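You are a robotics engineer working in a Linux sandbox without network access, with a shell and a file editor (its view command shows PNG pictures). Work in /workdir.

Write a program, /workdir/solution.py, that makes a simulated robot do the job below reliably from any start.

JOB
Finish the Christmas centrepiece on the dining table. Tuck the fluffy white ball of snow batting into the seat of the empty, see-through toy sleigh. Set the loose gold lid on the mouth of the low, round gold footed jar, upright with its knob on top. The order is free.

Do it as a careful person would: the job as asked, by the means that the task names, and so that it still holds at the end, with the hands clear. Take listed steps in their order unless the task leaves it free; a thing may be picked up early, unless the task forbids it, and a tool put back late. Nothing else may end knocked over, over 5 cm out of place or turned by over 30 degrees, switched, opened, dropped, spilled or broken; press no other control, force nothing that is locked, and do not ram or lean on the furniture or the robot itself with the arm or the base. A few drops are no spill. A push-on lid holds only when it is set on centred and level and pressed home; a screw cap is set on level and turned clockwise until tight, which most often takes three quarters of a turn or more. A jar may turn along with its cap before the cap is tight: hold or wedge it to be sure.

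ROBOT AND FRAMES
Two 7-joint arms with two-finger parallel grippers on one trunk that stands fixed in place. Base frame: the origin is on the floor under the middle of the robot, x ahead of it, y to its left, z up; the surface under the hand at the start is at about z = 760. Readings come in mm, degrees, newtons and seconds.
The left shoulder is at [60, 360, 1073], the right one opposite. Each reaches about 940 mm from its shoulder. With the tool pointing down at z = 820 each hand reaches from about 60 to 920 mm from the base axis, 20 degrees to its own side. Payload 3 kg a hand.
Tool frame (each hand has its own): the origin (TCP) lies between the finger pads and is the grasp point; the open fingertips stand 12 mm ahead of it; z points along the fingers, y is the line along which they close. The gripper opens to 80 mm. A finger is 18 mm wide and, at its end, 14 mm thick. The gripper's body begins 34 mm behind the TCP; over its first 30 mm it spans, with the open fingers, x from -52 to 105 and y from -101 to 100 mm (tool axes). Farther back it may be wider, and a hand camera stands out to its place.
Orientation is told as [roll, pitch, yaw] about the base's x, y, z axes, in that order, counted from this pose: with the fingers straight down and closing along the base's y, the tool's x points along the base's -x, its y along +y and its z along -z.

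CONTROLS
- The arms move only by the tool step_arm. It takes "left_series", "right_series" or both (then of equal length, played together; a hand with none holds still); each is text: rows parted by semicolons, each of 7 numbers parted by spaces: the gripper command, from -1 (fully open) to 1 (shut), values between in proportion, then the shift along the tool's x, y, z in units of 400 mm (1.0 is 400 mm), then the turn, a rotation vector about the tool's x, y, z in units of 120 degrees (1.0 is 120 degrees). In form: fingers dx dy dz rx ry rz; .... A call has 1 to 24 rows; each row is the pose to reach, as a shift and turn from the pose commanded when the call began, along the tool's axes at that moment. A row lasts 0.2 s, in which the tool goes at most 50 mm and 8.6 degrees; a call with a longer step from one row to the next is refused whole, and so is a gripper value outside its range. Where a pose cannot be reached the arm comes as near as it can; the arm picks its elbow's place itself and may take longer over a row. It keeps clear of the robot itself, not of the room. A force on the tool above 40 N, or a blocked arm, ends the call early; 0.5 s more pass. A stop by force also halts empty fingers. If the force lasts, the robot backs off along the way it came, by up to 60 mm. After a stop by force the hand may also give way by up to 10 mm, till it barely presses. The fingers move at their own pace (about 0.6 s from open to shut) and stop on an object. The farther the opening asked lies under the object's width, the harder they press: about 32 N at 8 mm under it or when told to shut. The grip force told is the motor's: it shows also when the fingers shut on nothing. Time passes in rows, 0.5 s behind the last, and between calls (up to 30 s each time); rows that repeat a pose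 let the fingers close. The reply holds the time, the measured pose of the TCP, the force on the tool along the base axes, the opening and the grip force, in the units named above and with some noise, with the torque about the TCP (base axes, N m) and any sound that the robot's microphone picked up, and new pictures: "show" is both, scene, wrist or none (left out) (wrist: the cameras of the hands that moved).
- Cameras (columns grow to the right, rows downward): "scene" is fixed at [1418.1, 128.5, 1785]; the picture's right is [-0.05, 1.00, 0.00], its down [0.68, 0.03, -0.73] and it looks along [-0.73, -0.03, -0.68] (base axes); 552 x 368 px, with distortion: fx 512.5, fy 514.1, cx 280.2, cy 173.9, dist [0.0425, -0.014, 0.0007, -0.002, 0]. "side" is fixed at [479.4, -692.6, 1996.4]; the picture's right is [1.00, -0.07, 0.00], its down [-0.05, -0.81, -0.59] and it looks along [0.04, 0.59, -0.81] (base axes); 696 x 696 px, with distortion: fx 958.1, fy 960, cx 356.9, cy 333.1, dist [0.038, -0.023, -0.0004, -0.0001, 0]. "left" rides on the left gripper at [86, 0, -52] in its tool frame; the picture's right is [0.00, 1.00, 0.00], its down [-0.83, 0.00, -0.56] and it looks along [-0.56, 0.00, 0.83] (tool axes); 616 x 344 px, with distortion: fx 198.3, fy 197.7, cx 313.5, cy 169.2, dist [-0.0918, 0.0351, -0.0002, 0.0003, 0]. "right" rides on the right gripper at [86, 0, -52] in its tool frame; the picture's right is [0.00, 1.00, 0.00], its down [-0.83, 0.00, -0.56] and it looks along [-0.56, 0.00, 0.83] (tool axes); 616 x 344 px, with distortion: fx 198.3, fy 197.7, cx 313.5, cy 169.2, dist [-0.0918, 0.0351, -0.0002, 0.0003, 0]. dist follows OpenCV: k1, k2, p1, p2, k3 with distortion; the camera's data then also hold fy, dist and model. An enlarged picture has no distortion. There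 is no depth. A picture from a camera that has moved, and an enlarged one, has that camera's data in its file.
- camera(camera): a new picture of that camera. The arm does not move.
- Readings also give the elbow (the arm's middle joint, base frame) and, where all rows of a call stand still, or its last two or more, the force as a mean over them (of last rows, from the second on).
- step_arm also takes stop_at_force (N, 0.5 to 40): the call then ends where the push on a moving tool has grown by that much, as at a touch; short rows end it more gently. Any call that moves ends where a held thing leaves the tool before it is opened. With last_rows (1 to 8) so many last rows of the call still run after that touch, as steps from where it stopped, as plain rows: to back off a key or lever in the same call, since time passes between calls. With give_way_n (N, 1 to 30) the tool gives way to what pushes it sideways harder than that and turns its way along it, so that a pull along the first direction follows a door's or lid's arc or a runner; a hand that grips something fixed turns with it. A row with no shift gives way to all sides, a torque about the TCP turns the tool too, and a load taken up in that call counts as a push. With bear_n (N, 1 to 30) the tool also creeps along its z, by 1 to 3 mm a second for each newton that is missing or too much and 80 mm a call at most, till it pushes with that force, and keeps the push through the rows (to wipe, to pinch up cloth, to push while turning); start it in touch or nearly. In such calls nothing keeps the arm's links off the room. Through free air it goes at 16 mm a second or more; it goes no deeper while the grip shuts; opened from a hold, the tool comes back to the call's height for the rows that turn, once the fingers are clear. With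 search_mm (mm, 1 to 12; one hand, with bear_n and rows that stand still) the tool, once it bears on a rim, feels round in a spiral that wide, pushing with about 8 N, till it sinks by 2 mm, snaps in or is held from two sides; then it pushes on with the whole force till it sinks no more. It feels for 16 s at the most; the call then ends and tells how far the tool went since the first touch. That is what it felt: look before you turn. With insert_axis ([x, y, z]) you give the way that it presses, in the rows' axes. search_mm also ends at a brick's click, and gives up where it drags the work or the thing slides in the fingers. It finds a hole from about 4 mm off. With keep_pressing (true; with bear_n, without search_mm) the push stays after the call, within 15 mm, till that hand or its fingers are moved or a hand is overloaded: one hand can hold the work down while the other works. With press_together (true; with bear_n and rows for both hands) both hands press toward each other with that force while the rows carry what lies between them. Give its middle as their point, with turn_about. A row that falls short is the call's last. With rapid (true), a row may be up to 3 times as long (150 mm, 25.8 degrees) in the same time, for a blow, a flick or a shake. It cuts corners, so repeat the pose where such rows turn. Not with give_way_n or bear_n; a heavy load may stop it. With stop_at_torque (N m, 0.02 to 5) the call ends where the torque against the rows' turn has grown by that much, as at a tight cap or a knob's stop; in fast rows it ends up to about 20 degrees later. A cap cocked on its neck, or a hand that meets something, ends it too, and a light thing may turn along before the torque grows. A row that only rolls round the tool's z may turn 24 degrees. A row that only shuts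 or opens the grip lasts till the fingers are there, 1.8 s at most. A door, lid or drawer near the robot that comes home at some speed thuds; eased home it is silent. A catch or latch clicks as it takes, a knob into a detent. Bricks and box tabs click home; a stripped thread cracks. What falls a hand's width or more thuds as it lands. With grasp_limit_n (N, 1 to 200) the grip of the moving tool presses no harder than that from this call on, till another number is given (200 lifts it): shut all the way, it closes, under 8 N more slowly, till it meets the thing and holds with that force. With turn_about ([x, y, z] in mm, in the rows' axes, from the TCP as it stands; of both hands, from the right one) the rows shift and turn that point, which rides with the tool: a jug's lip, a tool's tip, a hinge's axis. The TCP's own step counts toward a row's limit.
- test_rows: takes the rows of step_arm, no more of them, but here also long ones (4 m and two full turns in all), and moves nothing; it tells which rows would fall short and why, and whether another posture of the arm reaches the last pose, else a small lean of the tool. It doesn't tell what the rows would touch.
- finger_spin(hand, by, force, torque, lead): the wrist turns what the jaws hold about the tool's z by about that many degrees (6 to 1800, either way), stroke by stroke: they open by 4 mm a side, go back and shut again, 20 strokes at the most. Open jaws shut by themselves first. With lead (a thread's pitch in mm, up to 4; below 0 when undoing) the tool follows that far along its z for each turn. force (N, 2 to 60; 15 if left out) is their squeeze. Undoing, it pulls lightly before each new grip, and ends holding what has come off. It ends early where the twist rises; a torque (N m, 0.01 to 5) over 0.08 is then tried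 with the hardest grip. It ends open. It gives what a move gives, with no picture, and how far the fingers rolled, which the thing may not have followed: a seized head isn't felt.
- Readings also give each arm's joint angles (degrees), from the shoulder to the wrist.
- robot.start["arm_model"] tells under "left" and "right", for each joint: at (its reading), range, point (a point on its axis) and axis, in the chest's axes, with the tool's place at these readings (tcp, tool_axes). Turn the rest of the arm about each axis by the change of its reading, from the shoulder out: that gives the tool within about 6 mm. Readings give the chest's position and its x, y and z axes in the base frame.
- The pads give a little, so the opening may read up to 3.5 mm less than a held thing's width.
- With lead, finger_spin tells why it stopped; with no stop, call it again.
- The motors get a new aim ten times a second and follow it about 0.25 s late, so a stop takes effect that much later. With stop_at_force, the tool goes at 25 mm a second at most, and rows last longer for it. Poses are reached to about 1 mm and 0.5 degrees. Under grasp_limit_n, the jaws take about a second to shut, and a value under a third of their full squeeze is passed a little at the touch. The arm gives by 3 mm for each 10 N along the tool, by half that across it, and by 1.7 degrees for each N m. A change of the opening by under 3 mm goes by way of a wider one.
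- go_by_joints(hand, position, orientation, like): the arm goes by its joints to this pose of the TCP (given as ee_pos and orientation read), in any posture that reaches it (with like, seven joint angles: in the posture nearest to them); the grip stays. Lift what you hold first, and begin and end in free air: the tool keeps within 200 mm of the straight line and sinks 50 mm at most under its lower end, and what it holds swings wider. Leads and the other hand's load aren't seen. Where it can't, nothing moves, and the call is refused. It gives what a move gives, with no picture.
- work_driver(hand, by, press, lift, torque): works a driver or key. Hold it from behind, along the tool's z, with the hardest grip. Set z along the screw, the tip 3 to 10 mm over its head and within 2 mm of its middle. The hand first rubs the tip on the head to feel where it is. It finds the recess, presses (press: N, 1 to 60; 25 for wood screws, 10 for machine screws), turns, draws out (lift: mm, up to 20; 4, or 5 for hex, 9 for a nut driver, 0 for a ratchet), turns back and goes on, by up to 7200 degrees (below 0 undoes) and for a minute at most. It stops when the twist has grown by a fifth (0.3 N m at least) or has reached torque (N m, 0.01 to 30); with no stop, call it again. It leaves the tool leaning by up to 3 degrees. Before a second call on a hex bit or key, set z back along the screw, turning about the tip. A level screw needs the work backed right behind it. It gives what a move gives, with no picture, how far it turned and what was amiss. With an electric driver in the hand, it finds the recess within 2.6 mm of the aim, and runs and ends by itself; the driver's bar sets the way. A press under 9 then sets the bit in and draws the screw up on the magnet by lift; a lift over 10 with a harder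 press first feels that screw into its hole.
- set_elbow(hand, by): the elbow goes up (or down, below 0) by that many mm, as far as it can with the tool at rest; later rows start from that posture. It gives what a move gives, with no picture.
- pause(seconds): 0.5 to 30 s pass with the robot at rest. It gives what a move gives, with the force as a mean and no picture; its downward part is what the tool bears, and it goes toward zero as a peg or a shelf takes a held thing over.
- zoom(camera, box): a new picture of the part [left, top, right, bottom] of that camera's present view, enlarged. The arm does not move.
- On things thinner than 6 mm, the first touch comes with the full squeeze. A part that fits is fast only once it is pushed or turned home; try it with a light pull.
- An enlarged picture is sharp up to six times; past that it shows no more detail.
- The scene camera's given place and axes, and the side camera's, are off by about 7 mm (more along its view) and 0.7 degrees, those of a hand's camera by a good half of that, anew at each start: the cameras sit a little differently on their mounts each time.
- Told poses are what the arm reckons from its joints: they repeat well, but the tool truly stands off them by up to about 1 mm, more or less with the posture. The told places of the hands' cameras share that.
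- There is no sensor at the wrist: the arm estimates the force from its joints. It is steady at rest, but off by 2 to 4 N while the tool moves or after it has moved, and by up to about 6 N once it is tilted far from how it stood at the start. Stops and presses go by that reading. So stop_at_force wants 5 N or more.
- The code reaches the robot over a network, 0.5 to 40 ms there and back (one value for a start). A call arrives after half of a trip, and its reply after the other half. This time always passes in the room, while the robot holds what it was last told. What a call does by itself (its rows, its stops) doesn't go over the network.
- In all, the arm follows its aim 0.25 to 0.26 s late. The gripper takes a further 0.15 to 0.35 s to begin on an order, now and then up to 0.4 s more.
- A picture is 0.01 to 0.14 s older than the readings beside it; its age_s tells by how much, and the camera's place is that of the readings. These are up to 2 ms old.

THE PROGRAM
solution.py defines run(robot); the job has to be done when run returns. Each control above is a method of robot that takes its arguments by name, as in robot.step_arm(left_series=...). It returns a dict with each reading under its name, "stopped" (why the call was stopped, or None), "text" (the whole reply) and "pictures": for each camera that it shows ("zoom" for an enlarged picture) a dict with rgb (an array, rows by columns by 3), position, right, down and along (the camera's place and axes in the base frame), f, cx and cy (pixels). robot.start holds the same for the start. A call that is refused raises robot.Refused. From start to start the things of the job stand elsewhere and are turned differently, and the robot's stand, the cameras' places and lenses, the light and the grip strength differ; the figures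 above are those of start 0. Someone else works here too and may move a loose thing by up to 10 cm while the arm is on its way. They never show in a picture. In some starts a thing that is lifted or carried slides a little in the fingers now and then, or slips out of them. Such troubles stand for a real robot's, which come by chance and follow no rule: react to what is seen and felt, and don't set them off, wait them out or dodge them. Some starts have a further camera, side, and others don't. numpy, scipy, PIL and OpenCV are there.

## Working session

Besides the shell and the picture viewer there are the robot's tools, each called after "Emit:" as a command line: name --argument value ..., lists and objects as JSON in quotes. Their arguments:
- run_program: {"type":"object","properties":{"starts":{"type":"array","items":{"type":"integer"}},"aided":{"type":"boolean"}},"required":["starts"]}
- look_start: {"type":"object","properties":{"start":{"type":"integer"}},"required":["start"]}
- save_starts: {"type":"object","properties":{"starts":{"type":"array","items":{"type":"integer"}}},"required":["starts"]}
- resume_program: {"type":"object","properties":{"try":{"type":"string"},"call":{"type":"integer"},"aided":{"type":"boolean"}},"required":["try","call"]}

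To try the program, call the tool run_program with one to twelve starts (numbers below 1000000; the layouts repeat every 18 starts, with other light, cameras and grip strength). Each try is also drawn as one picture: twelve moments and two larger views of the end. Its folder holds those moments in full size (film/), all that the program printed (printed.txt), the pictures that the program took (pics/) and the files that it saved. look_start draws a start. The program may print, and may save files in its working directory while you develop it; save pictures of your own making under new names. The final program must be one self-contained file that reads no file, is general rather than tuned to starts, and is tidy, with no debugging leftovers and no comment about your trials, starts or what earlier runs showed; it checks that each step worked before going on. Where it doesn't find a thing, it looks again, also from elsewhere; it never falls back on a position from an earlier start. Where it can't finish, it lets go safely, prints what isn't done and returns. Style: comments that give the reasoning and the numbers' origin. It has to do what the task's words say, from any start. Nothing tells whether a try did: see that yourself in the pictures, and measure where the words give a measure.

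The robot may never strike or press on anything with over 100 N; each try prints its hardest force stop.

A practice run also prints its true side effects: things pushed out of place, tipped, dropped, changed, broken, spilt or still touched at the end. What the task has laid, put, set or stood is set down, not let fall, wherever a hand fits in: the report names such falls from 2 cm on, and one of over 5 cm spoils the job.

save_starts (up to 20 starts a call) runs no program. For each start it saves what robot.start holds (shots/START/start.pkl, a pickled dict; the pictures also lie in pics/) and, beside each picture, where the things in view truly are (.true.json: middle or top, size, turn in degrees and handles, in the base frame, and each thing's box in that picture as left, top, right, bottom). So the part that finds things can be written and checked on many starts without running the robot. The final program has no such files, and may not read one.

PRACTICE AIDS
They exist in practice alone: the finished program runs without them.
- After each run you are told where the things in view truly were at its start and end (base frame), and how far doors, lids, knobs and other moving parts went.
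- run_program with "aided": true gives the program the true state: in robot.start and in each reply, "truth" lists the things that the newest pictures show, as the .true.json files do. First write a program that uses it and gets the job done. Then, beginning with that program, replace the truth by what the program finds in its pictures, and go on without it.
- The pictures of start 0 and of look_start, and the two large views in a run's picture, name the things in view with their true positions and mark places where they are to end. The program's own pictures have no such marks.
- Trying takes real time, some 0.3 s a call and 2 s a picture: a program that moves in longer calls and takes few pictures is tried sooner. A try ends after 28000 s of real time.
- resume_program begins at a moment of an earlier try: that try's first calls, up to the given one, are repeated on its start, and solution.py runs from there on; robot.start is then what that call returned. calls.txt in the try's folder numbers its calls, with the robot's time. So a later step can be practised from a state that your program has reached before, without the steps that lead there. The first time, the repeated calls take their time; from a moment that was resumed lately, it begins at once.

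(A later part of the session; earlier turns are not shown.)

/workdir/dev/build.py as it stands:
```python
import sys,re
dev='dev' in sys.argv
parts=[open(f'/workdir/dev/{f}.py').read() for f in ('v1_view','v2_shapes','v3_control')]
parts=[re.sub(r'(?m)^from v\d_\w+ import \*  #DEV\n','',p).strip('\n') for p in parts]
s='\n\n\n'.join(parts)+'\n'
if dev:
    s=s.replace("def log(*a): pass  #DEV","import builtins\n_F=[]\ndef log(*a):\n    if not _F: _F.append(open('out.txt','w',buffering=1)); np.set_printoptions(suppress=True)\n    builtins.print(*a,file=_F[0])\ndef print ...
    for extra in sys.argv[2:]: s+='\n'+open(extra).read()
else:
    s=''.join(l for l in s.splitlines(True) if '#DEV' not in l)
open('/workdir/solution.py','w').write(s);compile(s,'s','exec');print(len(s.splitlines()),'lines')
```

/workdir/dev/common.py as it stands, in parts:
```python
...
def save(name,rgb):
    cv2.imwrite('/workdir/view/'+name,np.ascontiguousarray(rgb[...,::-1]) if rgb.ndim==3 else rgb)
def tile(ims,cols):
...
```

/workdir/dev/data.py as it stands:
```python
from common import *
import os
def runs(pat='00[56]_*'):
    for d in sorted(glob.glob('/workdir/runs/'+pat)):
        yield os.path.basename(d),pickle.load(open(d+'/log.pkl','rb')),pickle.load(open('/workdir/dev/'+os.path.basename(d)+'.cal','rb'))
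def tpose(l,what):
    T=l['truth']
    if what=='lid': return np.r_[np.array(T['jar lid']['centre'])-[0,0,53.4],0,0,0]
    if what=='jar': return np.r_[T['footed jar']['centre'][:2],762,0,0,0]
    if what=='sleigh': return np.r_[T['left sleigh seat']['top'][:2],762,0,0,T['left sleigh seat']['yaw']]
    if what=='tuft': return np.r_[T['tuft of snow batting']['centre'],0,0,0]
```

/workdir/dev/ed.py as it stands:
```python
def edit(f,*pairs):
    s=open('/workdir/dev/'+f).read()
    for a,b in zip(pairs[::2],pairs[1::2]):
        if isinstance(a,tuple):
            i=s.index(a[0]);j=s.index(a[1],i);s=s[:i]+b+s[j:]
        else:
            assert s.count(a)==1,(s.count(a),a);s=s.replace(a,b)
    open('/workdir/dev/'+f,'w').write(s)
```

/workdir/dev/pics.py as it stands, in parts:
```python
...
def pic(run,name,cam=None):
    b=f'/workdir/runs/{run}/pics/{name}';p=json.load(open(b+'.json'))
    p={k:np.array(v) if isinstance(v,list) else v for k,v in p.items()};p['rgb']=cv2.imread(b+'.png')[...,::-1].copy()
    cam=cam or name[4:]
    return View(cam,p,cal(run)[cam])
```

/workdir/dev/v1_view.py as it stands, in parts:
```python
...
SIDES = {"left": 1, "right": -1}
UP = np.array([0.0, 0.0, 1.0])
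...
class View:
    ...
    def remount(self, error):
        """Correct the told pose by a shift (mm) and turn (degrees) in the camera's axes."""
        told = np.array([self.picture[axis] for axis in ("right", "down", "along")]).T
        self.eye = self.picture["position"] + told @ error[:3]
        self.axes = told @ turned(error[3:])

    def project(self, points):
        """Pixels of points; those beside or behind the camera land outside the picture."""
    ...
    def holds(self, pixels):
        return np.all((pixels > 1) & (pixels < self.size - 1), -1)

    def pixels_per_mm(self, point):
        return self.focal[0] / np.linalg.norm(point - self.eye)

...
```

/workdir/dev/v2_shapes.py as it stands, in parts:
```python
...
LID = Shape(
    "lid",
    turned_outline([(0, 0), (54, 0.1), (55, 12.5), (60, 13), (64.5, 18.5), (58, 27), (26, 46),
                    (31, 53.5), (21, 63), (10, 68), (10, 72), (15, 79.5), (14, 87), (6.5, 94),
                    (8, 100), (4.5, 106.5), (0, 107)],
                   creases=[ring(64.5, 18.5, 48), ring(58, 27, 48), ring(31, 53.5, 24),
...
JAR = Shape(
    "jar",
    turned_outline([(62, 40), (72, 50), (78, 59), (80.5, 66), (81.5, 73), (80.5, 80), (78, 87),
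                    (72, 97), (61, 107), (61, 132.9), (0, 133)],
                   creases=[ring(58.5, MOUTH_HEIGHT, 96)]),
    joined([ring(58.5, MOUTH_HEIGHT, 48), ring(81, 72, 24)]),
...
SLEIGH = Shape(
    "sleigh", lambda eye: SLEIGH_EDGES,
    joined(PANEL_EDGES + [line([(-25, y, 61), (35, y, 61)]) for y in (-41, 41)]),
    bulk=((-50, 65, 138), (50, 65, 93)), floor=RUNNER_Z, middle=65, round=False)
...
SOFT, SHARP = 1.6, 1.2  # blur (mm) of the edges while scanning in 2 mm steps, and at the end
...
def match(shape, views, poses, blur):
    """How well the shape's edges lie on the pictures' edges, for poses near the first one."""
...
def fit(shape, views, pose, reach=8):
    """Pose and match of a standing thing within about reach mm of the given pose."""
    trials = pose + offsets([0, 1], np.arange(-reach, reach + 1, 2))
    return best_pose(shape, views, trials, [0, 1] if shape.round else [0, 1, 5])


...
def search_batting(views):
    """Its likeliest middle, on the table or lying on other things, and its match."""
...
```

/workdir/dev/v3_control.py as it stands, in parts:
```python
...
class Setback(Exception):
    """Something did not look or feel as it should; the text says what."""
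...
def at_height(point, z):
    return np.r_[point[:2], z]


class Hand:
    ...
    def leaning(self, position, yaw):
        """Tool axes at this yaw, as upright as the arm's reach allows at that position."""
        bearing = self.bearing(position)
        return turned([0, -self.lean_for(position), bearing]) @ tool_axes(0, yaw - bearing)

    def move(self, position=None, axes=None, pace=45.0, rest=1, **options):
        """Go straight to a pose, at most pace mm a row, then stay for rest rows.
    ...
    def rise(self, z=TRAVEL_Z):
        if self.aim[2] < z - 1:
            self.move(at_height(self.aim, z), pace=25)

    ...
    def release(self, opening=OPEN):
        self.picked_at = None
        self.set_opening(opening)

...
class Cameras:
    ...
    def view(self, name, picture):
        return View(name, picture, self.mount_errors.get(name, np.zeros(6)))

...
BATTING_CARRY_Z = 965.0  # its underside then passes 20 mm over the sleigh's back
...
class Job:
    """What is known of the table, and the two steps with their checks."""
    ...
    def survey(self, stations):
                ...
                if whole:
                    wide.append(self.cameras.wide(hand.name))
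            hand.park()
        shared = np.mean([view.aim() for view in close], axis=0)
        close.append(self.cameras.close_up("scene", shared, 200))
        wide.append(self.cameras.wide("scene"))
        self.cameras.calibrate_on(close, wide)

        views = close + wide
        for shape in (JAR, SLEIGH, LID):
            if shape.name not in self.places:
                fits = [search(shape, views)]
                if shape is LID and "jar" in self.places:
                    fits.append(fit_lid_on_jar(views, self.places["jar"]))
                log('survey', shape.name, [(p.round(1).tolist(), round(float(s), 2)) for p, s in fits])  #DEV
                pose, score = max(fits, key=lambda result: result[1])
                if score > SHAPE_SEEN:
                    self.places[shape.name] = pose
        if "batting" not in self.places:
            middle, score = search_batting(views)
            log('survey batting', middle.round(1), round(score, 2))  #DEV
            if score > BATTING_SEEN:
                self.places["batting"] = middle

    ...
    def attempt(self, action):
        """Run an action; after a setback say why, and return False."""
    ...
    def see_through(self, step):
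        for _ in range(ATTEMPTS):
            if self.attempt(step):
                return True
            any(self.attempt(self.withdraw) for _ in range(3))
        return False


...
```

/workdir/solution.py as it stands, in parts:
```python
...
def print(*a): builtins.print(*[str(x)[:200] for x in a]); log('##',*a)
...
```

```bash
cd /workdir/dev; python stats.py 010; for s in 22 33 36 47; do echo "== $s"; grep -B3 -A2 "held thing left" ../runs/010_start$s/out.txt | grep -v "^##" | cut -c1-190; done
```

```text
010_start22 61.5 left [ 328.6  110.1 1030. ] 69.2 0.6 [-0.2, -0.4, -16.9] [0.6, -0.4, -0.8] 0.0 stopped in row 9 (left hand): the held thing left the tool; the co
010_start33 62.9 left [ 355.9  -62.7 1030. ] 46.9 0.3 [-0.2, -0.5, -22.4] [-0.4, -0.1, -1.8] 0.0 stopped in row 10 (left hand): the held thing left the tool; the
010_start36 109.1 left [ 324.5  102.3 1030. ] 42.9 0.3 [-0.2, -0.4, -16.9] [-0.3, -0.6, -0.4] 0.0 stopped in row 10 (left hand): the held thing left the tool; the
010_start36 170.7 left [ 323.1   97.9 1030. ] 75.4 0.3 [-0.2, -0.2, -17.1] [-1.4, 1.1, -0.1] 0.0 stopped in row 9 (left hand): the held thing left the tool; the c
010_start47 109.4 left [ 440.2   79.6 1030. ] 38.0 0.1 [0.0, -0.3, -20.6] [0.5, 0.5, -1.1] 0.0 stopped in row 10 (left hand): the held thing left the tool; the co
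short              n=775 low [0.1, 0.1, 0.1] 010_start23 med 0.5 high [2.0, 2.2, 2.3] 010_start49
askew              n=775 low [0.0, 0.0, 0.0] 010_start22 med 0.2 high [0.5, 0.5, 0.5] 010_start36
force              n=775 low [0.2, 0.2, 0.2] 010_start23 med 1.7 high [4.6, 4.7, 4.8] 010_start47
cal l              n= 12 low [560.0, 603.0, 603.0] 010_start25 med 856 high [971.0, 1001.0, 1038.0] 010_start36
cal r              n= 12 low [721.0, 789.0, 817.0] 010_start25 med 1082 high [1373.0, 1377.0, 1394.0] 010_start34
cal s              n= 12 low [4.0, 38.0, 67.0] 010_start35 med 178 high [313.0, 320.0, 321.0] 010_start22
survey jar         n= 12 low [0.74, 0.74, 0.75] 010_start34 med 0.78 high [0.81, 0.83, 0.84] 010_start25
survey sleigh      n= 12 low [0.59, 0.59, 0.61] 010_start23 med 0.63 high [0.63, 0.64, 0.64] 010_start35
survey lid         n= 21 low [0.38, 0.49, 0.51] 010_start35 med 0.56 high [0.71, 0.74, 0.74] 010_start47
survey batting     n= 12 low [0.45, 0.45, 0.46] 010_start25 med 0.5 high [0.51, 0.52, 0.52] 010_start49
refit jar          n= 21 low [0.87, 0.88, 0.88] 010_start23 med 0.93 high [0.98, 0.98, 0.99] 010_start47
refit lid          n= 38 low [0.05, 0.07, 0.08] 010_start25 med 0.65 high [0.69, 0.74, 0.75] 010_start29
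unmoved jar        n= 12 low [0.64, 0.64, 0.65] 010_start23 med 0.69 high [0.73, 0.75, 0.76] 010_start28
unmoved jar off    n= 12 low [0.3, 0.5, 0.5] 010_start46 med 1.3 high [2.0, 2.0, 2.5] 010_start29
held               n= 38 low [0.45, 0.45, 0.47] 010_start34 med 0.54 high [0.61, 0.62, 0.63] 010_start29
hang               n= 38 low [79.7, 79.8, 79.9] 010_start25 med 82.3 high [86.6, 86.8, 88.8] 010_start34
held tilt          n= 38 low [0.0, 0.0, 0.0] 010_start23 med 0.8 high [2.1, 2.6, 3.5] 010_start28
felt               n= 12 low [-1.1, -0.9, -0.9] 010_start22 med -0.2 high [0.1, 0.2, 0.6] 010_start36
seen               n= 12 low [-3.2, -1.4, -1.2] 010_start34 med -0.4 high [0.1, 0.1, 0.7] 010_start36
lid on             n= 12 low [0.54, 0.55, 0.56] 010_start28 med 0.58 high [0.59, 0.59, 0.61] 010_start33
lid on xy          n= 12 low [0.2, 0.3, 0.4] 010_start34 med 0.9 high [1.2, 1.3, 1.3] 010_start36
lid on z           n= 12 low [-1.1, -1.0, -0.3] 010_start28 med 0.2 high [0.5, 0.7, 0.9] 010_start35
lid on tilt        n= 12 low [0.1, 0.1, 0.2] 010_start46 med 0.3 high [0.5, 0.5, 0.5] 010_start47
refit sleigh       n= 24 low [0.62, 0.62, 0.64] 010_start25 med 0.7 high [0.79, 0.79, 0.81] 010_start36
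fp contrast        n= 12 low [0.54, 0.54, 0.56] 010_start22 med 0.56 high [0.58, 0.58, 0.59] 010_start35
fp area            n= 12 low [4869.0, 4908.0, 4988.0] 010_start35 med 5027.0 high [5081.0, 5083.0, 5164.0] 010_start28
near               n= 12 low [0.78, 0.78, 0.78] 010_start22 med 0.78 high [0.79, 0.79, 0.79] 010_start36
near off           n= 12 low [0.4, 1.1, 1.1] 010_start28 med 1.4 high [2.4, 2.9, 3.3] 010_start29
yaw                n= 12 low [63.80000000000001, 64.19999999999999, 64.19999999999999] 010_start33 med 64.5 high [64.69999999999999, 65.10000000000002, 66.19999999999999] 010_start22
unmoved sleigh     n= 12 low [0.74, 0.76, 0.77] 010_start28 med 0.77 high [0.81, 0.81, 0.82] 010_start29
unmoved sleigh off n= 12 low [1.7, 1.8, 1.9] 010_start35 med 2.7 high [3.1, 3.8, 4.0] 010_start28
in                 n= 12 low [0.6, 0.61, 0.61] 010_start34 med 0.61 high [0.62, 0.63, 0.63] 010_start35
in x               n= 12 low [1.8, 2.5, 2.5] 010_start23 med 3.2 high [4.3, 4.3, 4.4] 010_start47
in y               n= 12 low [-5.1, -4.2, -3.9] 010_start29 med -1.7 high [-0.2, 0.2, 2.1] 010_start23
in z               n= 12 low [2.2, 3.1, 3.6] 010_start35 med 5.0 high [5.0, 5.4, 6.0] 010_start22
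== 22
56.3 left [328.8 110.2 840. ] 0.8 0.0 [0.1, 0.1, -16.9] [0.8, -0.3, 2.4] 80.0  
58.0 left [328.7 110.  840. ] 0.5 0.1 [0.1, 0.2, -16.9] [0.5, -0.4, 2.0] 29.6  
59.3 left [328.6 110.  839.8] 0.3 0.0 [0.1, 0.1, -16.9] [0.7, -0.5, 1.5] 29.6  
61.5 left [ 328.6  110.1 1030. ] 69.2 0.6 [-0.2, -0.4, -16.9] [0.6, -0.4, -0.8] 0.0 stopped in row 9 (left hand): the held thing left the tool; the commanded pose is now the  
66.2 left [327.5 110.8 960.8] 0.9 0.1 [-0.2, -0.3, -16.9] [1.7, -0.4, -0.6] 0.0  
68.0 left [ 327.6  110.8 1030. ] 0.7 0.1 [-0.2, -0.3, -16.9] [0.5, 0.3, -2.1] 0.0  
== 33
57.3 left [356.2 -62.7 840. ] 0.6 0.1 [-0.1, -0.3, -22.4] [-0.5, 1.8, 0.0] 80.0  
59.2 left [356.  -62.7 840.1] 0.4 0.1 [-0.1, -0.3, -22.4] [0.0, 2.4, 0.4] 29.8  
60.5 left [356.  -62.7 840.2] 0.2 0.1 [-0.1, -0.3, -22.4] [0.3, 2.3, 0.3] 29.8  
62.9 left [ 355.9  -62.7 1030. ] 46.9 0.3 [-0.2, -0.5, -22.4] [-0.4, -0.1, -1.8] 0.0 stopped in row 10 (left hand): the held thing left the tool; the commanded pose is now the 
67.7 left [355.8 -63.2 983.1] 0.8 0.1 [-0.1, -0.4, -22.4] [1.0, -1.1, -0.9] 0.0  
69.0 left [ 355.8  -63.3 1030. ] 0.9 0.1 [-0.1, -0.5, -22.4] [0.0, 0.7, -1.7] 0.0  
== 36
103.6 left [324.2 102.1 840. ] 0.5 0.0 [-0.1, -0.1, -16.9] [0.4, 0.1, -0.5] 79.9  
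105.3 left [324.3 102.2 840.1] 0.4 0.0 [-0.1, -0.1, -16.9] [-0.6, 1.5, -0.4] 29.2  
106.6 left [324.4 102.3 840.1] 0.2 0.0 [-0.1, -0.1, -16.9] [-0.8, 1.5, -0.4] 29.2  
109.1 left [ 324.5  102.3 1030. ] 42.9 0.3 [-0.2, -0.4, -16.9] [-0.3, -0.6, -0.4] 0.0 stopped in row 10 (left hand): the held thing left the tool; the commanded pose is now the 
113.8 left [323.5 101.9 987.1] 0.9 0.1 [-0.2, -0.3, -16.9] [0.2, 0.3, 0.0] 0.0  
115.1 left [ 323.6  101.9 1030. ] 0.4 0.0 [-0.2, -0.4, -16.9] [-0.2, 0.7, -1.6] 0.0  
--
165.6 left [322.4  97.9 840. ] 1.0 0.1 [-0.2, 0.1, -16.9] [-0.2, 0.9, -1.1] 79.9  
167.3 left [322.7  97.9 839.8] 0.9 0.1 [-0.3, 0.1, -16.9] [-0.4, 2.8, -1.5] 29.2  
168.6 left [322.9  97.9 839.6] 0.6 0.1 [-0.3, 0.1, -17.0] [-0.6, 2.7, -1.0] 29.2  
170.7 left [ 323.1   97.9 1030. ] 75.4 0.3 [-0.2, -0.2, -17.1] [-1.4, 1.1, -0.1] 0.0 stopped in row 9 (left hand): the held thing left the tool; the commanded pose is now the  
175.4 left [320.7  97.  954.6] 1.4 0.0 [-0.2, -0.2, -17.1] [-1.9, -0.7, -0.7] 0.0  
177.2 left [ 321.1   97.1 1030. ] 0.9 0.1 [-0.2, -0.1, -17.0] [-2.0, 1.1, -1.1] 0.0  
== 47
103.5 left [440.2  79.5 840. ] 0.6 0.1 [0.0, -0.2, -20.6] [0.2, -1.7, -0.4] 80.0  
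105.6 left [440.2  79.6 840.2] 0.3 0.1 [0.1, -0.2, -20.6] [-0.5, -2.2, -0.2] 29.6  
106.9 left [440.2  79.6 840.3] 0.2 0.1 [0.1, -0.2, -20.6] [-0.5, -2.0, 0.0] 29.6  
109.4 left [ 440.2   79.6 1030. ] 38.0 0.1 [0.0, -0.3, -20.6] [0.5, 0.5, -1.1] 0.0 stopped in row 10 (left hand): the held thing left the tool; the commanded pose is now the 
114.1 left [440.1  79.8 992. ] 0.8 0.1 [0.0, -0.2, -20.6] [0.0, 0.8, -0.8] 0.0  
115.4 left [ 440.2   79.8 1030. ] 0.9 0.1 [0.0, -0.2, -20.6] [0.4, -0.9, -1.0] 0.0  
```

View /workdir/runs/010_start36/film.png

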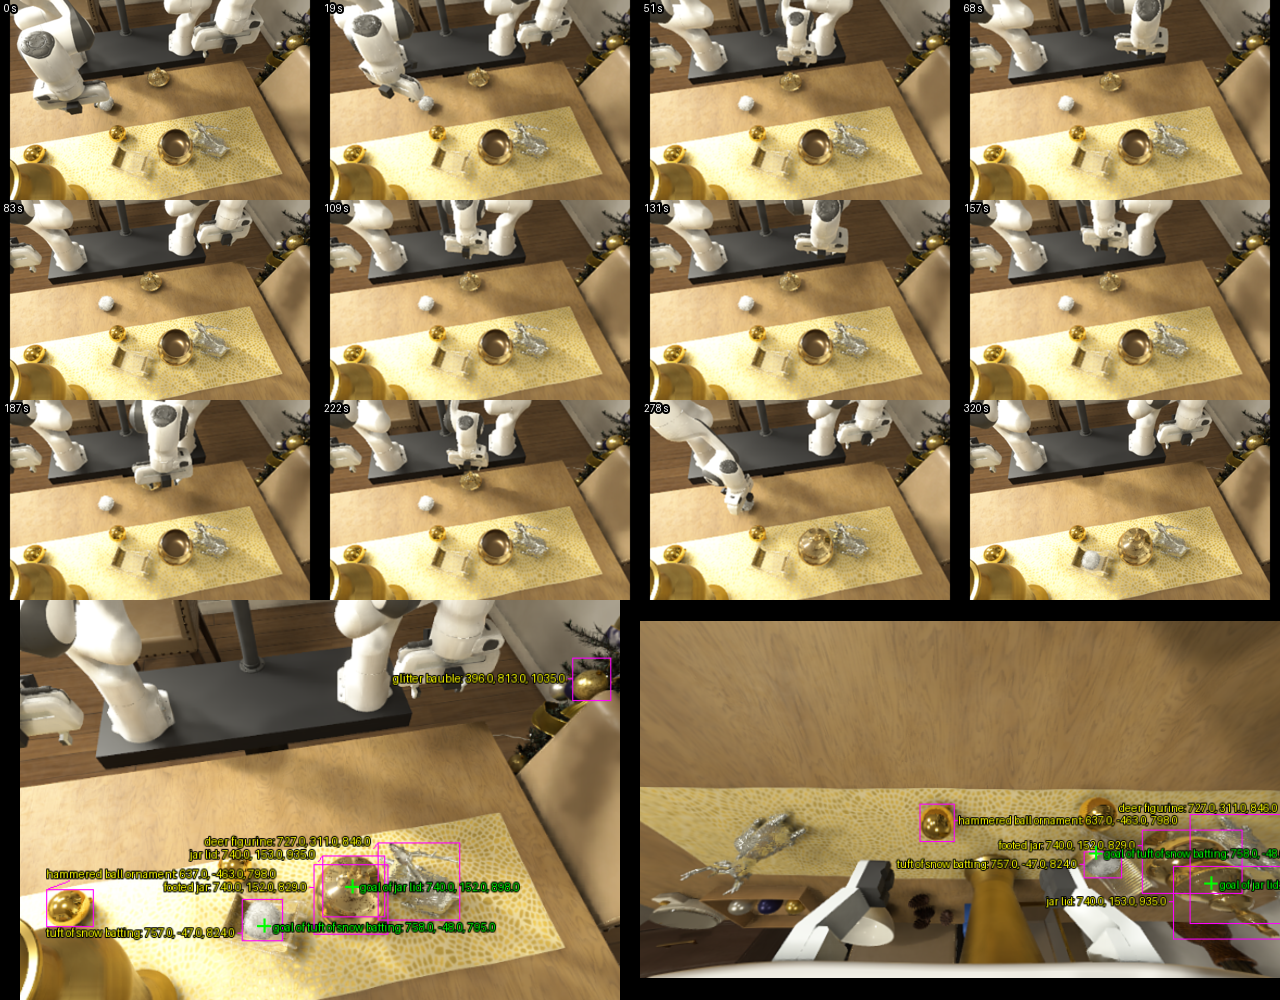

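```bash
cd /workdir/dev; grep -v "^[0-9.]* \(left\|right\) " ../runs/010_start35/out.txt | cut -c1-260 | head -9; ls ../runs/010_start35/pics | head -40 | tr '\n' ' '; cat pics.py; cat viz.py; cat common.py
```

```text
{'left': np.int64(603), 'right': np.int64(789), 'scene': np.int64(4)} 0.17 1088 [[1.7, 3.1, 3.7, 0.2, -0.0, -0.2], [-1.9, 2.3, 6.3, -0.2, 0.1, -0.2], [0.5, 1.0, -4.3, 0.1, 0.2, 0.3]]
survey jar [([691.3, 102.5, 762.0, 0.0, 0.0, 0.0], 0.74)]
survey sleigh [([710.5, -97.0, 762.0, 0.0, 0.0, 245.2], 0.64)]
survey lid [([383.3, 97.8, 760.0, 0.0, 0.0, 0.0], 0.38), ([691.3, 102.5, 882.0, 0.0, 0.0, 0.0], 0.0)]
batting [([382.2, -201.2, 791.8], 0.47), ([383.5, -196.5, 802.0], 0.45), ([161.0, -516.8, 875.7], 0.22)]
survey batting [ 380.5 -201.6  789. ] 0.47
refit jar [690.6 102.8 762.    0.    0.    0. ] 0.92
refit lid [382.3  97.3 760.    0.    0.    0. ] 0.68
refit lid [382.1  97.5 760.    0.    0.    0. ] 0.63
000_left.json 000_left.png 000_right.json 000_right.png 000_scene.json 000_scene.png 000_side.json 000_side.png 004_zoom.json 004_zoom.png 006_zoom.json 006_zoom.png 007_left.json 007_left.png 010_zoom.json 010_zoom.png 012_left.json 012_left.png 016_zoom.json 016_zoom.png 018_zoom.json 018_zoom.png 019_right.json 019_right.png 022_zoom.json 022_zoom.png 024_right.json 024_right.png 026_zoom.json 026_zoom.png 027_scene.json 027_scene.png 030_zoom.json 030_zoom.png 034_zoom.json 034_zoom.png 037_left.json 037_left.png 047_zoom.json 047_zoom.png from viz import *
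import re,ast
def cal(run):
    for l in open(f'/workdir/runs/{run}/out.txt'):
        if l.startswith("{'left'"): return dict(zip(('left','right','scene'),np.array(ast.literal_eval(l[l.index('[['):]))))
def pic(run,name,cam=None):
    b=f'/workdir/runs/{run}/pics/{name}';p=json.load(open(b+'.json'))
    p={k:np.array(v) if isinstance(v,list) else v for k,v in p.items()};p['rgb']=cv2.imread(b+'.png')[...,::-1].copy()
    cam=cam or name[4:]
    return View(cam,p,cal(run)[cam])
from data import *
from v2_shapes import *
def overlay(v,items,centre=None,rad=90,size=400):
    im=v.picture['rgb']
    if centre is None: centre=items[0][1][:3]+items[0][0].middle*UP
    c=v.project(np.array(centre,float)[None])[0];w=min(rad*v.pixels_per_mm(np.array(centre,float)),max(v.size)/2)
    s=size/(2*w)
    M=np.array([[s,0,-(c[0]-w)*s+0.5*s-0.5],[0,s,-(c[1]-w)*s+0.5*s-0.5]])
    o=cv2.warpAffine(im,M,(size,size),flags=cv2.INTER_CUBIC)
    for sh,p,col in items:
        R=attitude(p)
        pts,_=sh.outline((v.eye-p[:3])@R)
        for u in (v.project(pts@R.T+p[:3])-(c-w))*s:
            if 0<=u[0]<size and 0<=u[1]<size: cv2.circle(o,(int(u[0]*8-4),int(u[1]*8-4)),8,col,-1,cv2.LINE_AA,3)
    return o
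import pickle, json, glob, numpy as np, cv2
def load(n):
    return pickle.load(open(f'/workdir/shots/{n}/start.pkl','rb'))
def truth(n):
    d={}
    for f in sorted(glob.glob(f'/workdir/shots/{n}/pics/*.true.json')):
        for t in json.load(open(f))['things']:
            k=t['name']
            if k in d and (t.get('centre',t.get('top'))!=d[k].get('centre',d[k].get('top'))): k=k+'_'+str(t.get('centre'))
            d[k]=t
    return d
def save(name,rgb):
    cv2.imwrite('/workdir/view/'+name,np.ascontiguousarray(rgb[...,::-1]) if rgb.ndim==3 else rgb)
def tile(ims,cols):
    h=max(i.shape[0] for i in ims);w=max(i.shape[1] for i in ims)
    rows=-(-len(ims)//cols)
    o=np.zeros((rows*h,cols*w,3),np.uint8)
    for k,i in enumerate(ims):
        if i.ndim==2: i=np.dstack([i]*3)
        o[k//cols*h:k//cols*h+i.shape[0],k%cols*w:k%cols*w+i.shape[1]]=i
    return o
```

```bash
cd /workdir/dev; cat > t35.py <<'E'
from pics import *
r='010_start35'
names=[('004_zoom','left'),('006_zoom','left'),('007_left',None),('010_zoom','left'),('012_left',None),('016_zoom','right'),('018_zoom','right'),('019_right',None),('022_zoom','right'),('024_right',None),('026_zoom','scene'),('027_scene',None)]
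V=[pic(r,n,c) for n,c in names]
p=np.array([382.,97,760,0,0,0])
for v,(n,c) in zip(V,names):
    print(n,c,round(v.pixels_per_mm(p[:3]),2),match(LID,[v],p[None],SHARP).round(2), v.holds(v.project(p[None,:3]+45*UP)))
print(fit(LID,V,p)); print(fit(LID,V[:-2],p))
for v in V[-2:]: v.remount(np.zeros(6))
print(fit(LID,V,p))
save('a.png',tile([cv2.resize(V[i].picture['rgb'],(500,330)) for i in (2,4,9,10,11)],3))
E
python t35.py
```

```text
004_zoom left 0.91 [0.] [False]
006_zoom left 0.9 [0.] [False]
007_left None 0.49 [0.] [False]
010_zoom left 0.81 [0.] [False]
012_left None 0.45 [0.39] [ True]
016_zoom right 0.8 [0.] [False]
018_zoom right 0.79 [0.] [False]
019_right None 0.43 [0.] [False]
022_zoom right 0.65 [0.] [False]
024_right None 0.37 [0.2] [ True]
026_zoom scene 1.15 [0.] [False]
027_scene None 0.48 [0.18] [ True]
(array([383.5,  97.3, 760. ,   0. ,   0. ,   0. ]), np.float64(0.4284927988728157))
(array([383.3,  97.8, 760. ,   0. ,   0. ,   0. ]), np.float64(0.5542618350755393))
(array([383.5,  97.8, 760. ,   0. ,   0. ,   0. ]), np.float64(0.38387499658622215))
```

View /workdir/view/a.png

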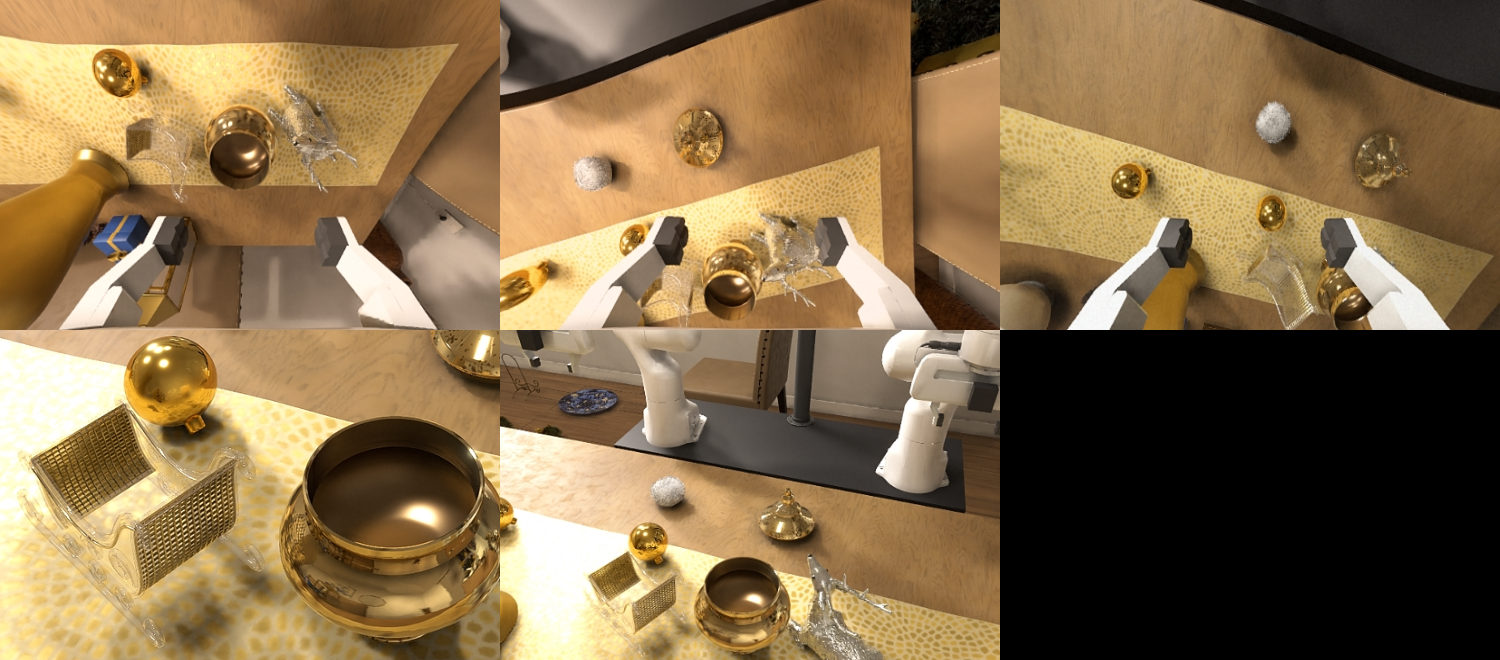

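```bash
cd /workdir/dev; python - <<'E'
from ed import edit
edit('v3_control.py',
'''        views = close + wide
        for shape in (JAR, SLEIGH, LID):
''','''        # Glare on the cloth can leave the scene camera uncalibrated. It is then too far off
        # for fitting edges, though good enough for the batting.
        views = [view for view in close + wide
                 if view.camera in SIDES or view.camera in self.cameras.mount_errors]
        for shape in (JAR, SLEIGH, LID):
''',
'middle, score = search_batting(views)','middle, score = search_batting(close + wide)')
E
cat > x_drop.py <<'E'
# fault injection: the batting is let go somewhere on its way
import os
rng=np.random.default_rng(int.from_bytes(os.urandom(4),'little'))
def run(robot):
    job=Job(robot)
    orig=job.pick_batting; n=[0]
    def pick(sleigh,yaw):
        orig(sleigh,yaw); n[0]+=1
        if n[0]==1:
            h=job.worker; f=rng.choice([0.35,0.5,0.65,0.8,0.9,1.0,1.0]); h.rise(BATTING_CARRY_Z)
            to=at_height(sleigh,BATTING_CARRY_Z); p=h.aim+f*(to-h.aim)
            h.move(p,h.leaning(p,yaw)); h.release(); print('INJECT drop',f,p.round()); raise Setback('injected')
    job.pick_batting=pick
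    print('batting',job.see_through(job.tuck_batting))
    job.attempt(job.withdraw)
E
python build.py dev x_drop.py
```

```text
1127 lines
```

Emit:
run_program --starts '[0,7,10,15,17,4,3,1]'

```text
start 0: the program ran to its end; ended at 270 s after 156 calls; force stops 0; side effects: none; picture: runs/011_start0/film.png
truly, at the start (base frame, mm): tuft of snow batting middle [431.0, -150.0, 789.0]; left sleigh seat top [758.0, -48.0, 795.0], turned -115.0 degrees; jar lid middle [302.0, 151.0, 813.0], turned -87.0 degrees; footed jar middle [740.0, 152.0, 829.0], turned -90.0 degrees; deer figurine middle [727.0, 311.0, 846.0], turned -127.0 degrees; domed urn lid middle [876.0, -320.0, 1281.0], turned -90.0 degrees; hammered ball ornament middle [616.0, -97.0, 798.0], turned -120.0 degrees; tall brass urn middle [875.0, -320.0, 993.0], turned -90.0 degrees; toy sleigh middle [757.0, -49.0, 831.0], turned -115.0 degrees
truly, at the end (base frame, mm): tuft of snow batting middle [754.0, -45.0, 828.0]; left sleigh seat top [758.0, -48.0, 795.0], turned -115.0 degrees; jar lid middle [302.0, 151.0, 813.0], turned -87.0 degrees; footed jar middle [745.0, 155.0, 829.0], turned -90.0 degrees; hammered ball ornament middle [637.0, -463.0, 798.0], turned -49.0 degrees; deer figurine middle [727.0, 311.0, 846.0], turned -127.0 degrees
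truly, parts that move: lantern door turns from 0 (shut) to 120 (open) degrees: 0 at the start, 0 to 0 on the way, 0 at the end
INJECT drop 0.65 [643. -85. 965.]
Setback: injected
Setback: the batting is no longer where it was seen
Setback: the batting is no longer where it was seen
batting True

start 7: the program ran to its end; ended at 158 s after 87 calls; force stops 0; side effects: none; picture: runs/011_start7/film.png
truly, at the start (base frame, mm): tuft of snow batting middle [381.0, -250.0, 789.0]; left sleigh seat top [708.0, -148.0, 795.0], turned -115.0 degrees; jar lid middle [400.0, -40.0, 813.0], turned -92.0 degrees; footed jar middle [690.0, 52.0, 829.0], turned -90.0 degrees; domed urn lid middle [826.0, -420.0, 1281.0], turned -90.0 degrees; tall brass urn middle [825.0, -420.0, 993.0], turned -90.0 degrees; deer figurine middle [677.0, 211.0, 846.0], turned -127.0 degrees; hammered ball ornament middle [566.0, -197.0, 798.0], turned -120.0 degrees; toy sleigh middle [707.0, -149.0, 831.0], turned -115.0 degrees; table runner middle [696.0, -413.0, 761.0], its own corners [[523.0, 505.0, 761.0], [522.0, -1327.0, 761.0], [867.0, -1329.0, 761.0], [867.0, 502.0, 761.0]], 100% lying open; hammered ball ornament middle [587.0, -563.0, 798.0], turned -49.0 degrees
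truly, at the end (base frame, mm): tuft of snow batting middle [702.0, -149.0, 827.0]; left sleigh seat top [708.0, -148.0, 795.0], turned -115.0 degrees; jar lid middle [400.0, -40.0, 813.0], turned -92.0 degrees; footed jar middle [690.0, 52.0, 829.0], turned -90.0 degrees; hammered ball ornament middle [587.0, -563.0, 798.0], turned -49.0 degrees; hammered ball ornament middle [566.0, -197.0, 798.0], turned -120.0 degrees; tall brass urn middle [825.0, -420.0, 993.0], turned -90.0 degrees; domed urn lid middle [826.0, -420.0, 1281.0], turned -90.0 degrees; table runner middle [696.0, -413.0, 761.0], its own corners [[523.0, 505.0, 761.0], [522.0, -1327.0, 761.0], [867.0, -1329.0, 761.0], [867.0, 502.0, 761.0]], 100% lying open; deer figurine middle [677.0, 211.0, 846.0], turned -127.0 degrees
truly, parts that move: lantern door turns from 0 (shut) to 120 (open) degrees: 0 at the start, 0 to 0 on the way, 0 at the end
INJECT drop 0.9 [ 674. -158.  965.]
Setback: injected
batting True

start 10: the program ran to its end; ended at 224 s after 124 calls; force stops 0; side effects: none; picture: runs/011_start10/film.png
truly, at the start (base frame, mm): tuft of snow batting middle [431.0, -200.0, 789.0]; left sleigh seat top [758.0, -98.0, 795.0], turned -115.0 degrees; jar lid middle [439.0, -21.0, 813.0], turned 3.0 degrees; footed jar middle [740.0, 102.0, 829.0], turned -90.0 degrees; hammered ball ornament middle [616.0, -147.0, 798.0], turned -120.0 degrees; domed urn lid middle [876.0, -370.0, 1281.0], turned -90.0 degrees; tall brass urn middle [875.0, -370.0, 993.0], turned -90.0 degrees; toy sleigh middle [757.0, -99.0, 831.0], turned -115.0 degrees; table runner middle [746.0, -363.0, 761.0], its own corners [[573.0, 555.0, 761.0], [572.0, -1277.0, 761.0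], [917.0, -1279.0, 761.0], [918.0, 552.0, 761.0]], 100% lying open; deer figurine middle [727.0, 261.0, 846.0], turned -127.0 degrees; hammered ball ornament middle [637.0, -513.0, 798.0], turned -49.0 degrees
truly, at the end (base frame, mm): tuft of snow batting middle [753.0, -100.0, 827.0]; left sleigh seat top [758.0, -98.0, 795.0], turned -115.0 degrees; jar lid middle [439.0, -21.0, 813.0], turned 3.0 degrees; footed jar middle [740.0, 102.0, 829.0], turned -90.0 degrees; glitter bauble middle [396.0, 763.0, 1035.0], turned -11.0 degrees; hammered ball ornament middle [637.0, -513.0, 798.0], turned -49.0 degrees; hammered ball ornament middle [616.0, -147.0, 798.0], turned -120.0 degrees
truly, parts that move: lantern door turns from 0 (shut) to 120 (open) degrees: 0 at the start, 0 to 0 on the way, 0 at the end
INJECT drop 1.0 [758. -98. 965.]
Setback: injected
Setback: stopped in row 8 (right hand): the held thing left the tool; the commanded pose is now the measured one
batting True

start 15: the program ran to its end; ended at 163 s after 89 calls; force stops 0; side effects: none; picture: runs/011_start15/film.png
truly, at the start (base frame, mm): tuft of snow batting middle [381.0, -200.0, 789.0]; left sleigh seat top [708.0, -98.0, 795.0], turned -115.0 degrees; jar lid middle [356.0, -62.0, 813.0], turned 154.0 degrees; footed jar middle [690.0, 102.0, 829.0], turned -90.0 degrees; domed urn lid middle [826.0, -370.0, 1281.0], turned -90.0 degrees; tall brass urn middle [826.0, -370.0, 993.0], turned -90.0 degrees; hammered ball ornament middle [566.0, -147.0, 798.0], turned -120.0 degrees; deer figurine middle [677.0, 261.0, 846.0], turned -127.0 degrees; toy sleigh middle [707.0, -99.0, 831.0], turned -115.0 degrees
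truly, at the end (base frame, mm): tuft of snow batting middle [709.0, -96.0, 821.0]; left sleigh seat top [707.0, -97.0, 794.0], turned -115.0 degrees; jar lid middle [356.0, -62.0, 813.0], turned 154.0 degrees; footed jar middle [690.0, 102.0, 829.0], turned -90.0 degrees; hammered ball ornament middle [587.0, -513.0, 798.0], turned -49.0 degrees; glitter bauble middle [346.0, 763.0, 1035.0], turned -11.0 degrees; hammered ball ornament middle [566.0, -147.0, 798.0], turned -120.0 degrees; deer figurine middle [677.0, 261.0, 846.0], turned -127.0 degrees; tall brass urn middle [826.0, -370.0, 993.0], turned -90.0 degrees; domed urn lid middle [826.0, -370.0, 1281.0], turned -90.0 degrees; table runner middle [696.0, -363.0, 761.0], its own corners [[522.0, 555.0, 761.0], [522.0, -1276.0, 761.0], [867.0, -1279.0, 761.0], [867.0, 552.0, 761.0]], 100% lying open
truly, parts that move: lantern door turns from 0 (shut) to 120 (open) degrees: 0 at the start, 0 to 0 on the way, 0 at the end
INJECT drop 0.8 [ 641. -119.  965.]
Setback: injected
batting True

start 17: the program ran to its end; ended at 161 s after 87 calls; force stops 0; side effects: none; picture: runs/011_start17/film.png
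truly, at the start (base frame, mm): tuft of snow batting middle [381.0, -200.0, 789.0]; left sleigh seat top [708.0, -98.0, 795.0], turned -115.0 degrees; jar lid middle [382.0, 97.0, 813.0], turned 170.0 degrees; footed jar middle [690.0, 102.0, 829.0], turned -90.0 degrees; domed urn lid middle [826.0, -370.0, 1281.0], turned -90.0 degrees; tall brass urn middle [825.0, -370.0, 993.0], turned -90.0 degrees; toy sleigh middle [707.0, -99.0, 831.0], turned -115.0 degrees; hammered ball ornament middle [566.0, -147.0, 798.0], turned -120.0 degrees; table runner middle [696.0, -363.0, 761.0], its own corners [[523.0, 555.0, 761.0], [522.0, -1277.0, 761.0], [867.0, -1279.0, 761.0], [868.0, 552.0, 761.0]], 100% lying open; deer figurine middle [677.0, 261.0, 846.0], turned -127.0 degrees
truly, at the end (base frame, mm): tuft of snow batting middle [708.0, -94.0, 821.0]; left sleigh seat top [708.0, -98.0, 795.0], turned -115.0 degrees; jar lid middle [382.0, 97.0, 813.0], turned 170.0 degrees; footed jar middle [690.0, 102.0, 829.0], turned -90.0 degrees; hammered ball ornament middle [587.0, -513.0, 798.0], turned -49.0 degrees; glitter bauble middle [346.0, 763.0, 1035.0], turned -11.0 degrees; hammered ball ornament middle [566.0, -147.0, 798.0], turned -120.0 degrees; deer figurine middle [677.0, 261.0, 846.0], turned -127.0 degrees; tall brass urn middle [825.0, -370.0, 993.0], turned -90.0 degrees; domed urn lid middle [826.0, -370.0, 1281.0], turned -90.0 degrees; table runner middle [696.0, -363.0, 761.0], its own corners [[523.0, 555.0, 761.0], [522.0, -1277.0, 761.0], [867.0, -1279.0, 761.0], [868.0, 552.0, 761.0]], 100% lying open
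truly, parts that move: lantern door turns from 0 (shut) to 120 (open) degrees: 0 at the start, 0 to 0 on the way, 0 at the end
INJECT drop 0.35 [ 493. -165.  965.]
Setback: injected
batting True

start 4: the program ran to its end; ended at 353 s after 197 calls; force stops 0; side effects: none; picture: runs/011_start4/film.png
truly, at the start (base frame, mm): tuft of snow batting middle [431.0, -150.0, 789.0]; left sleigh seat top [758.0, -48.0, 795.0], turned -115.0 degrees; jar lid middle [329.0, 110.0, 813.0], turned -15.0 degrees; footed jar middle [740.0, 152.0, 829.0], turned -90.0 degrees; hammered ball ornament middle [616.0, -97.0, 798.0], turned -120.0 degrees; deer figurine middle [727.0, 311.0, 846.0], turned -127.0 degrees; toy sleigh middle [757.0, -49.0, 831.0], turned -115.0 degrees; tall brass urn middle [875.0, -320.0, 993.0], turned -90.0 degrees
truly, at the end (base frame, mm): tuft of snow batting middle [762.0, -41.0, 821.0]; left sleigh seat top [758.0, -46.0, 795.0], turned -115.0 degrees; jar lid middle [329.0, 110.0, 813.0], turned -15.0 degrees; footed jar middle [740.0, 152.0, 829.0], turned -90.0 degrees; hammered ball ornament middle [637.0, -463.0, 798.0], turned -49.0 degrees; glitter bauble middle [396.0, 813.0, 1035.0], turned -11.0 degrees; deer figurine middle [727.0, 311.0, 846.0], turned -127.0 degrees
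truly, parts that move: lantern door turns from 0 (shut) to 120 (open) degrees: 0 at the start, 0 to 0 on the way, 0 at the end
INJECT drop 1.0 [759. -49. 965.]
Setback: injected
Setback: the fingers shut to 0 mm
Setback: stopped in row 9 (right hand): the held thing left the tool; the commanded pose is now the measured one
Setback: stopped in row 5 (right hand): the held thing left the tool; the commanded pose is now the measured one
batting True

start 3: the program ran to its end; ended at 227 s after 124 calls; force stops 0; side effects: none; picture: runs/011_start3/film.png
truly, at the start (base frame, mm): tuft of snow batting middle [381.0, -200.0, 789.0]; left sleigh seat top [708.0, -98.0, 795.0], turned -115.0 degrees; jar lid middle [267.0, -54.0, 813.0], turned -121.0 degrees; footed jar middle [690.0, 102.0, 829.0], turned -90.0 degrees; hammered ball ornament middle [566.0, -147.0, 798.0], turned -120.0 degrees; deer figurine middle [677.0, 261.0, 846.0], turned -127.0 degrees; domed urn lid middle [826.0, -370.0, 1281.0], turned -90.0 degrees; tall brass urn middle [825.0, -370.0, 993.0], turned -90.0 degrees; toy sleigh middle [707.0, -99.0, 831.0], turned -115.0 degrees; table runner middle [696.0, -363.0, 761.0], its own corners [[523.0, 555.0, 761.0], [522.0, -1277.0, 761.0], [867.0, -1279.0, 761.0], [868.0, 552.0, 761.0]], 100% lying open; hammered ball ornament middle [587.0, -513.0, 798.0], turned -49.0 degrees
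truly, at the end (base frame, mm): tuft of snow batting middle [724.0, -105.0, 823.0]; left sleigh seat top [725.0, -104.0, 795.0], turned -115.0 degrees; jar lid middle [267.0, -54.0, 813.0], turned -121.0 degrees; footed jar middle [690.0, 102.0, 829.0], turned -90.0 degrees; hammered ball ornament middle [587.0, -513.0, 798.0], turned -49.0 degrees; glitter bauble middle [346.0, 763.0, 1035.0], turned -11.0 degrees; hammered ball ornament middle [566.0, -147.0, 798.0], turned -120.0 degrees; deer figurine middle [677.0, 261.0, 846.0], turned -127.0 degrees; tall brass urn middle [825.0, -370.0, 993.0], turned -90.0 degrees; domed urn lid middle [826.0, -370.0, 1281.0], turned -90.0 degrees; table runner middle [696.0, -363.0, 761.0], its own corners [[523.0, 555.0, 761.0], [522.0, -1277.0, 761.0], [867.0, -1279.0, 761.0], [868.0, 552.0, 761.0]], 100% lying open
truly, parts that move: lantern door turns from 0 (shut) to 120 (open) degrees: 0 at the start, 0 to 0 on the way, 0 at the end
INJECT drop 1.0 [706. -98. 965.]
Setback: injected
Setback: stopped in row 9 (right hand): the held thing left the tool; the commanded pose is now the measured one
batting True

start 1: the program ran to its end; ended at 330 s after 184 calls; force stops 0; side effects: none; picture: runs/011_start1/film.png
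truly, at the start (base frame, mm): tuft of snow batting middle [431.0, -250.0, 789.0]; left sleigh seat top [758.0, -148.0, 795.0], turned -115.0 degrees; jar lid middle [335.0, -121.0, 813.0], turned 8.0 degrees; footed jar middle [740.0, 52.0, 829.0], turned -90.0 degrees; domed urn lid middle [876.0, -420.0, 1281.0], turned -90.0 degrees; tall brass urn middle [876.0, -420.0, 993.0], turned -90.0 degrees; deer figurine middle [727.0, 211.0, 846.0], turned -127.0 degrees; hammered ball ornament middle [637.0, -563.0, 798.0], turned -49.0 degrees; hammered ball ornament middle [616.0, -197.0, 798.0], turned -120.0 degrees
truly, at the end (base frame, mm): tuft of snow batting middle [748.0, -136.0, 828.0]; left sleigh seat top [743.0, -138.0, 795.0], turned -112.0 degrees; jar lid middle [335.0, -121.0, 813.0], turned 8.0 degrees; footed jar middle [740.0, 52.0, 829.0], turned -90.0 degrees; glitter bauble middle [396.0, 713.0, 1035.0], turned -11.0 degrees; hammered ball ornament middle [637.0, -563.0, 798.0], turned -49.0 degrees; hammered ball ornament middle [616.0, -197.0, 798.0], turned -120.0 degrees
truly, parts that move: lantern door turns from 0 (shut) to 120 (open) degrees: 0 at the start, 0 to 0 on the way, 0 at the end
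INJECT drop 1.0 [ 757. -148.  965.]
Setback: injected
Setback: the fingers shut to 5 mm
Setback: the batting does not lie in the sleigh's seat
Setback: the batting is no longer where it was seen
batting True
```

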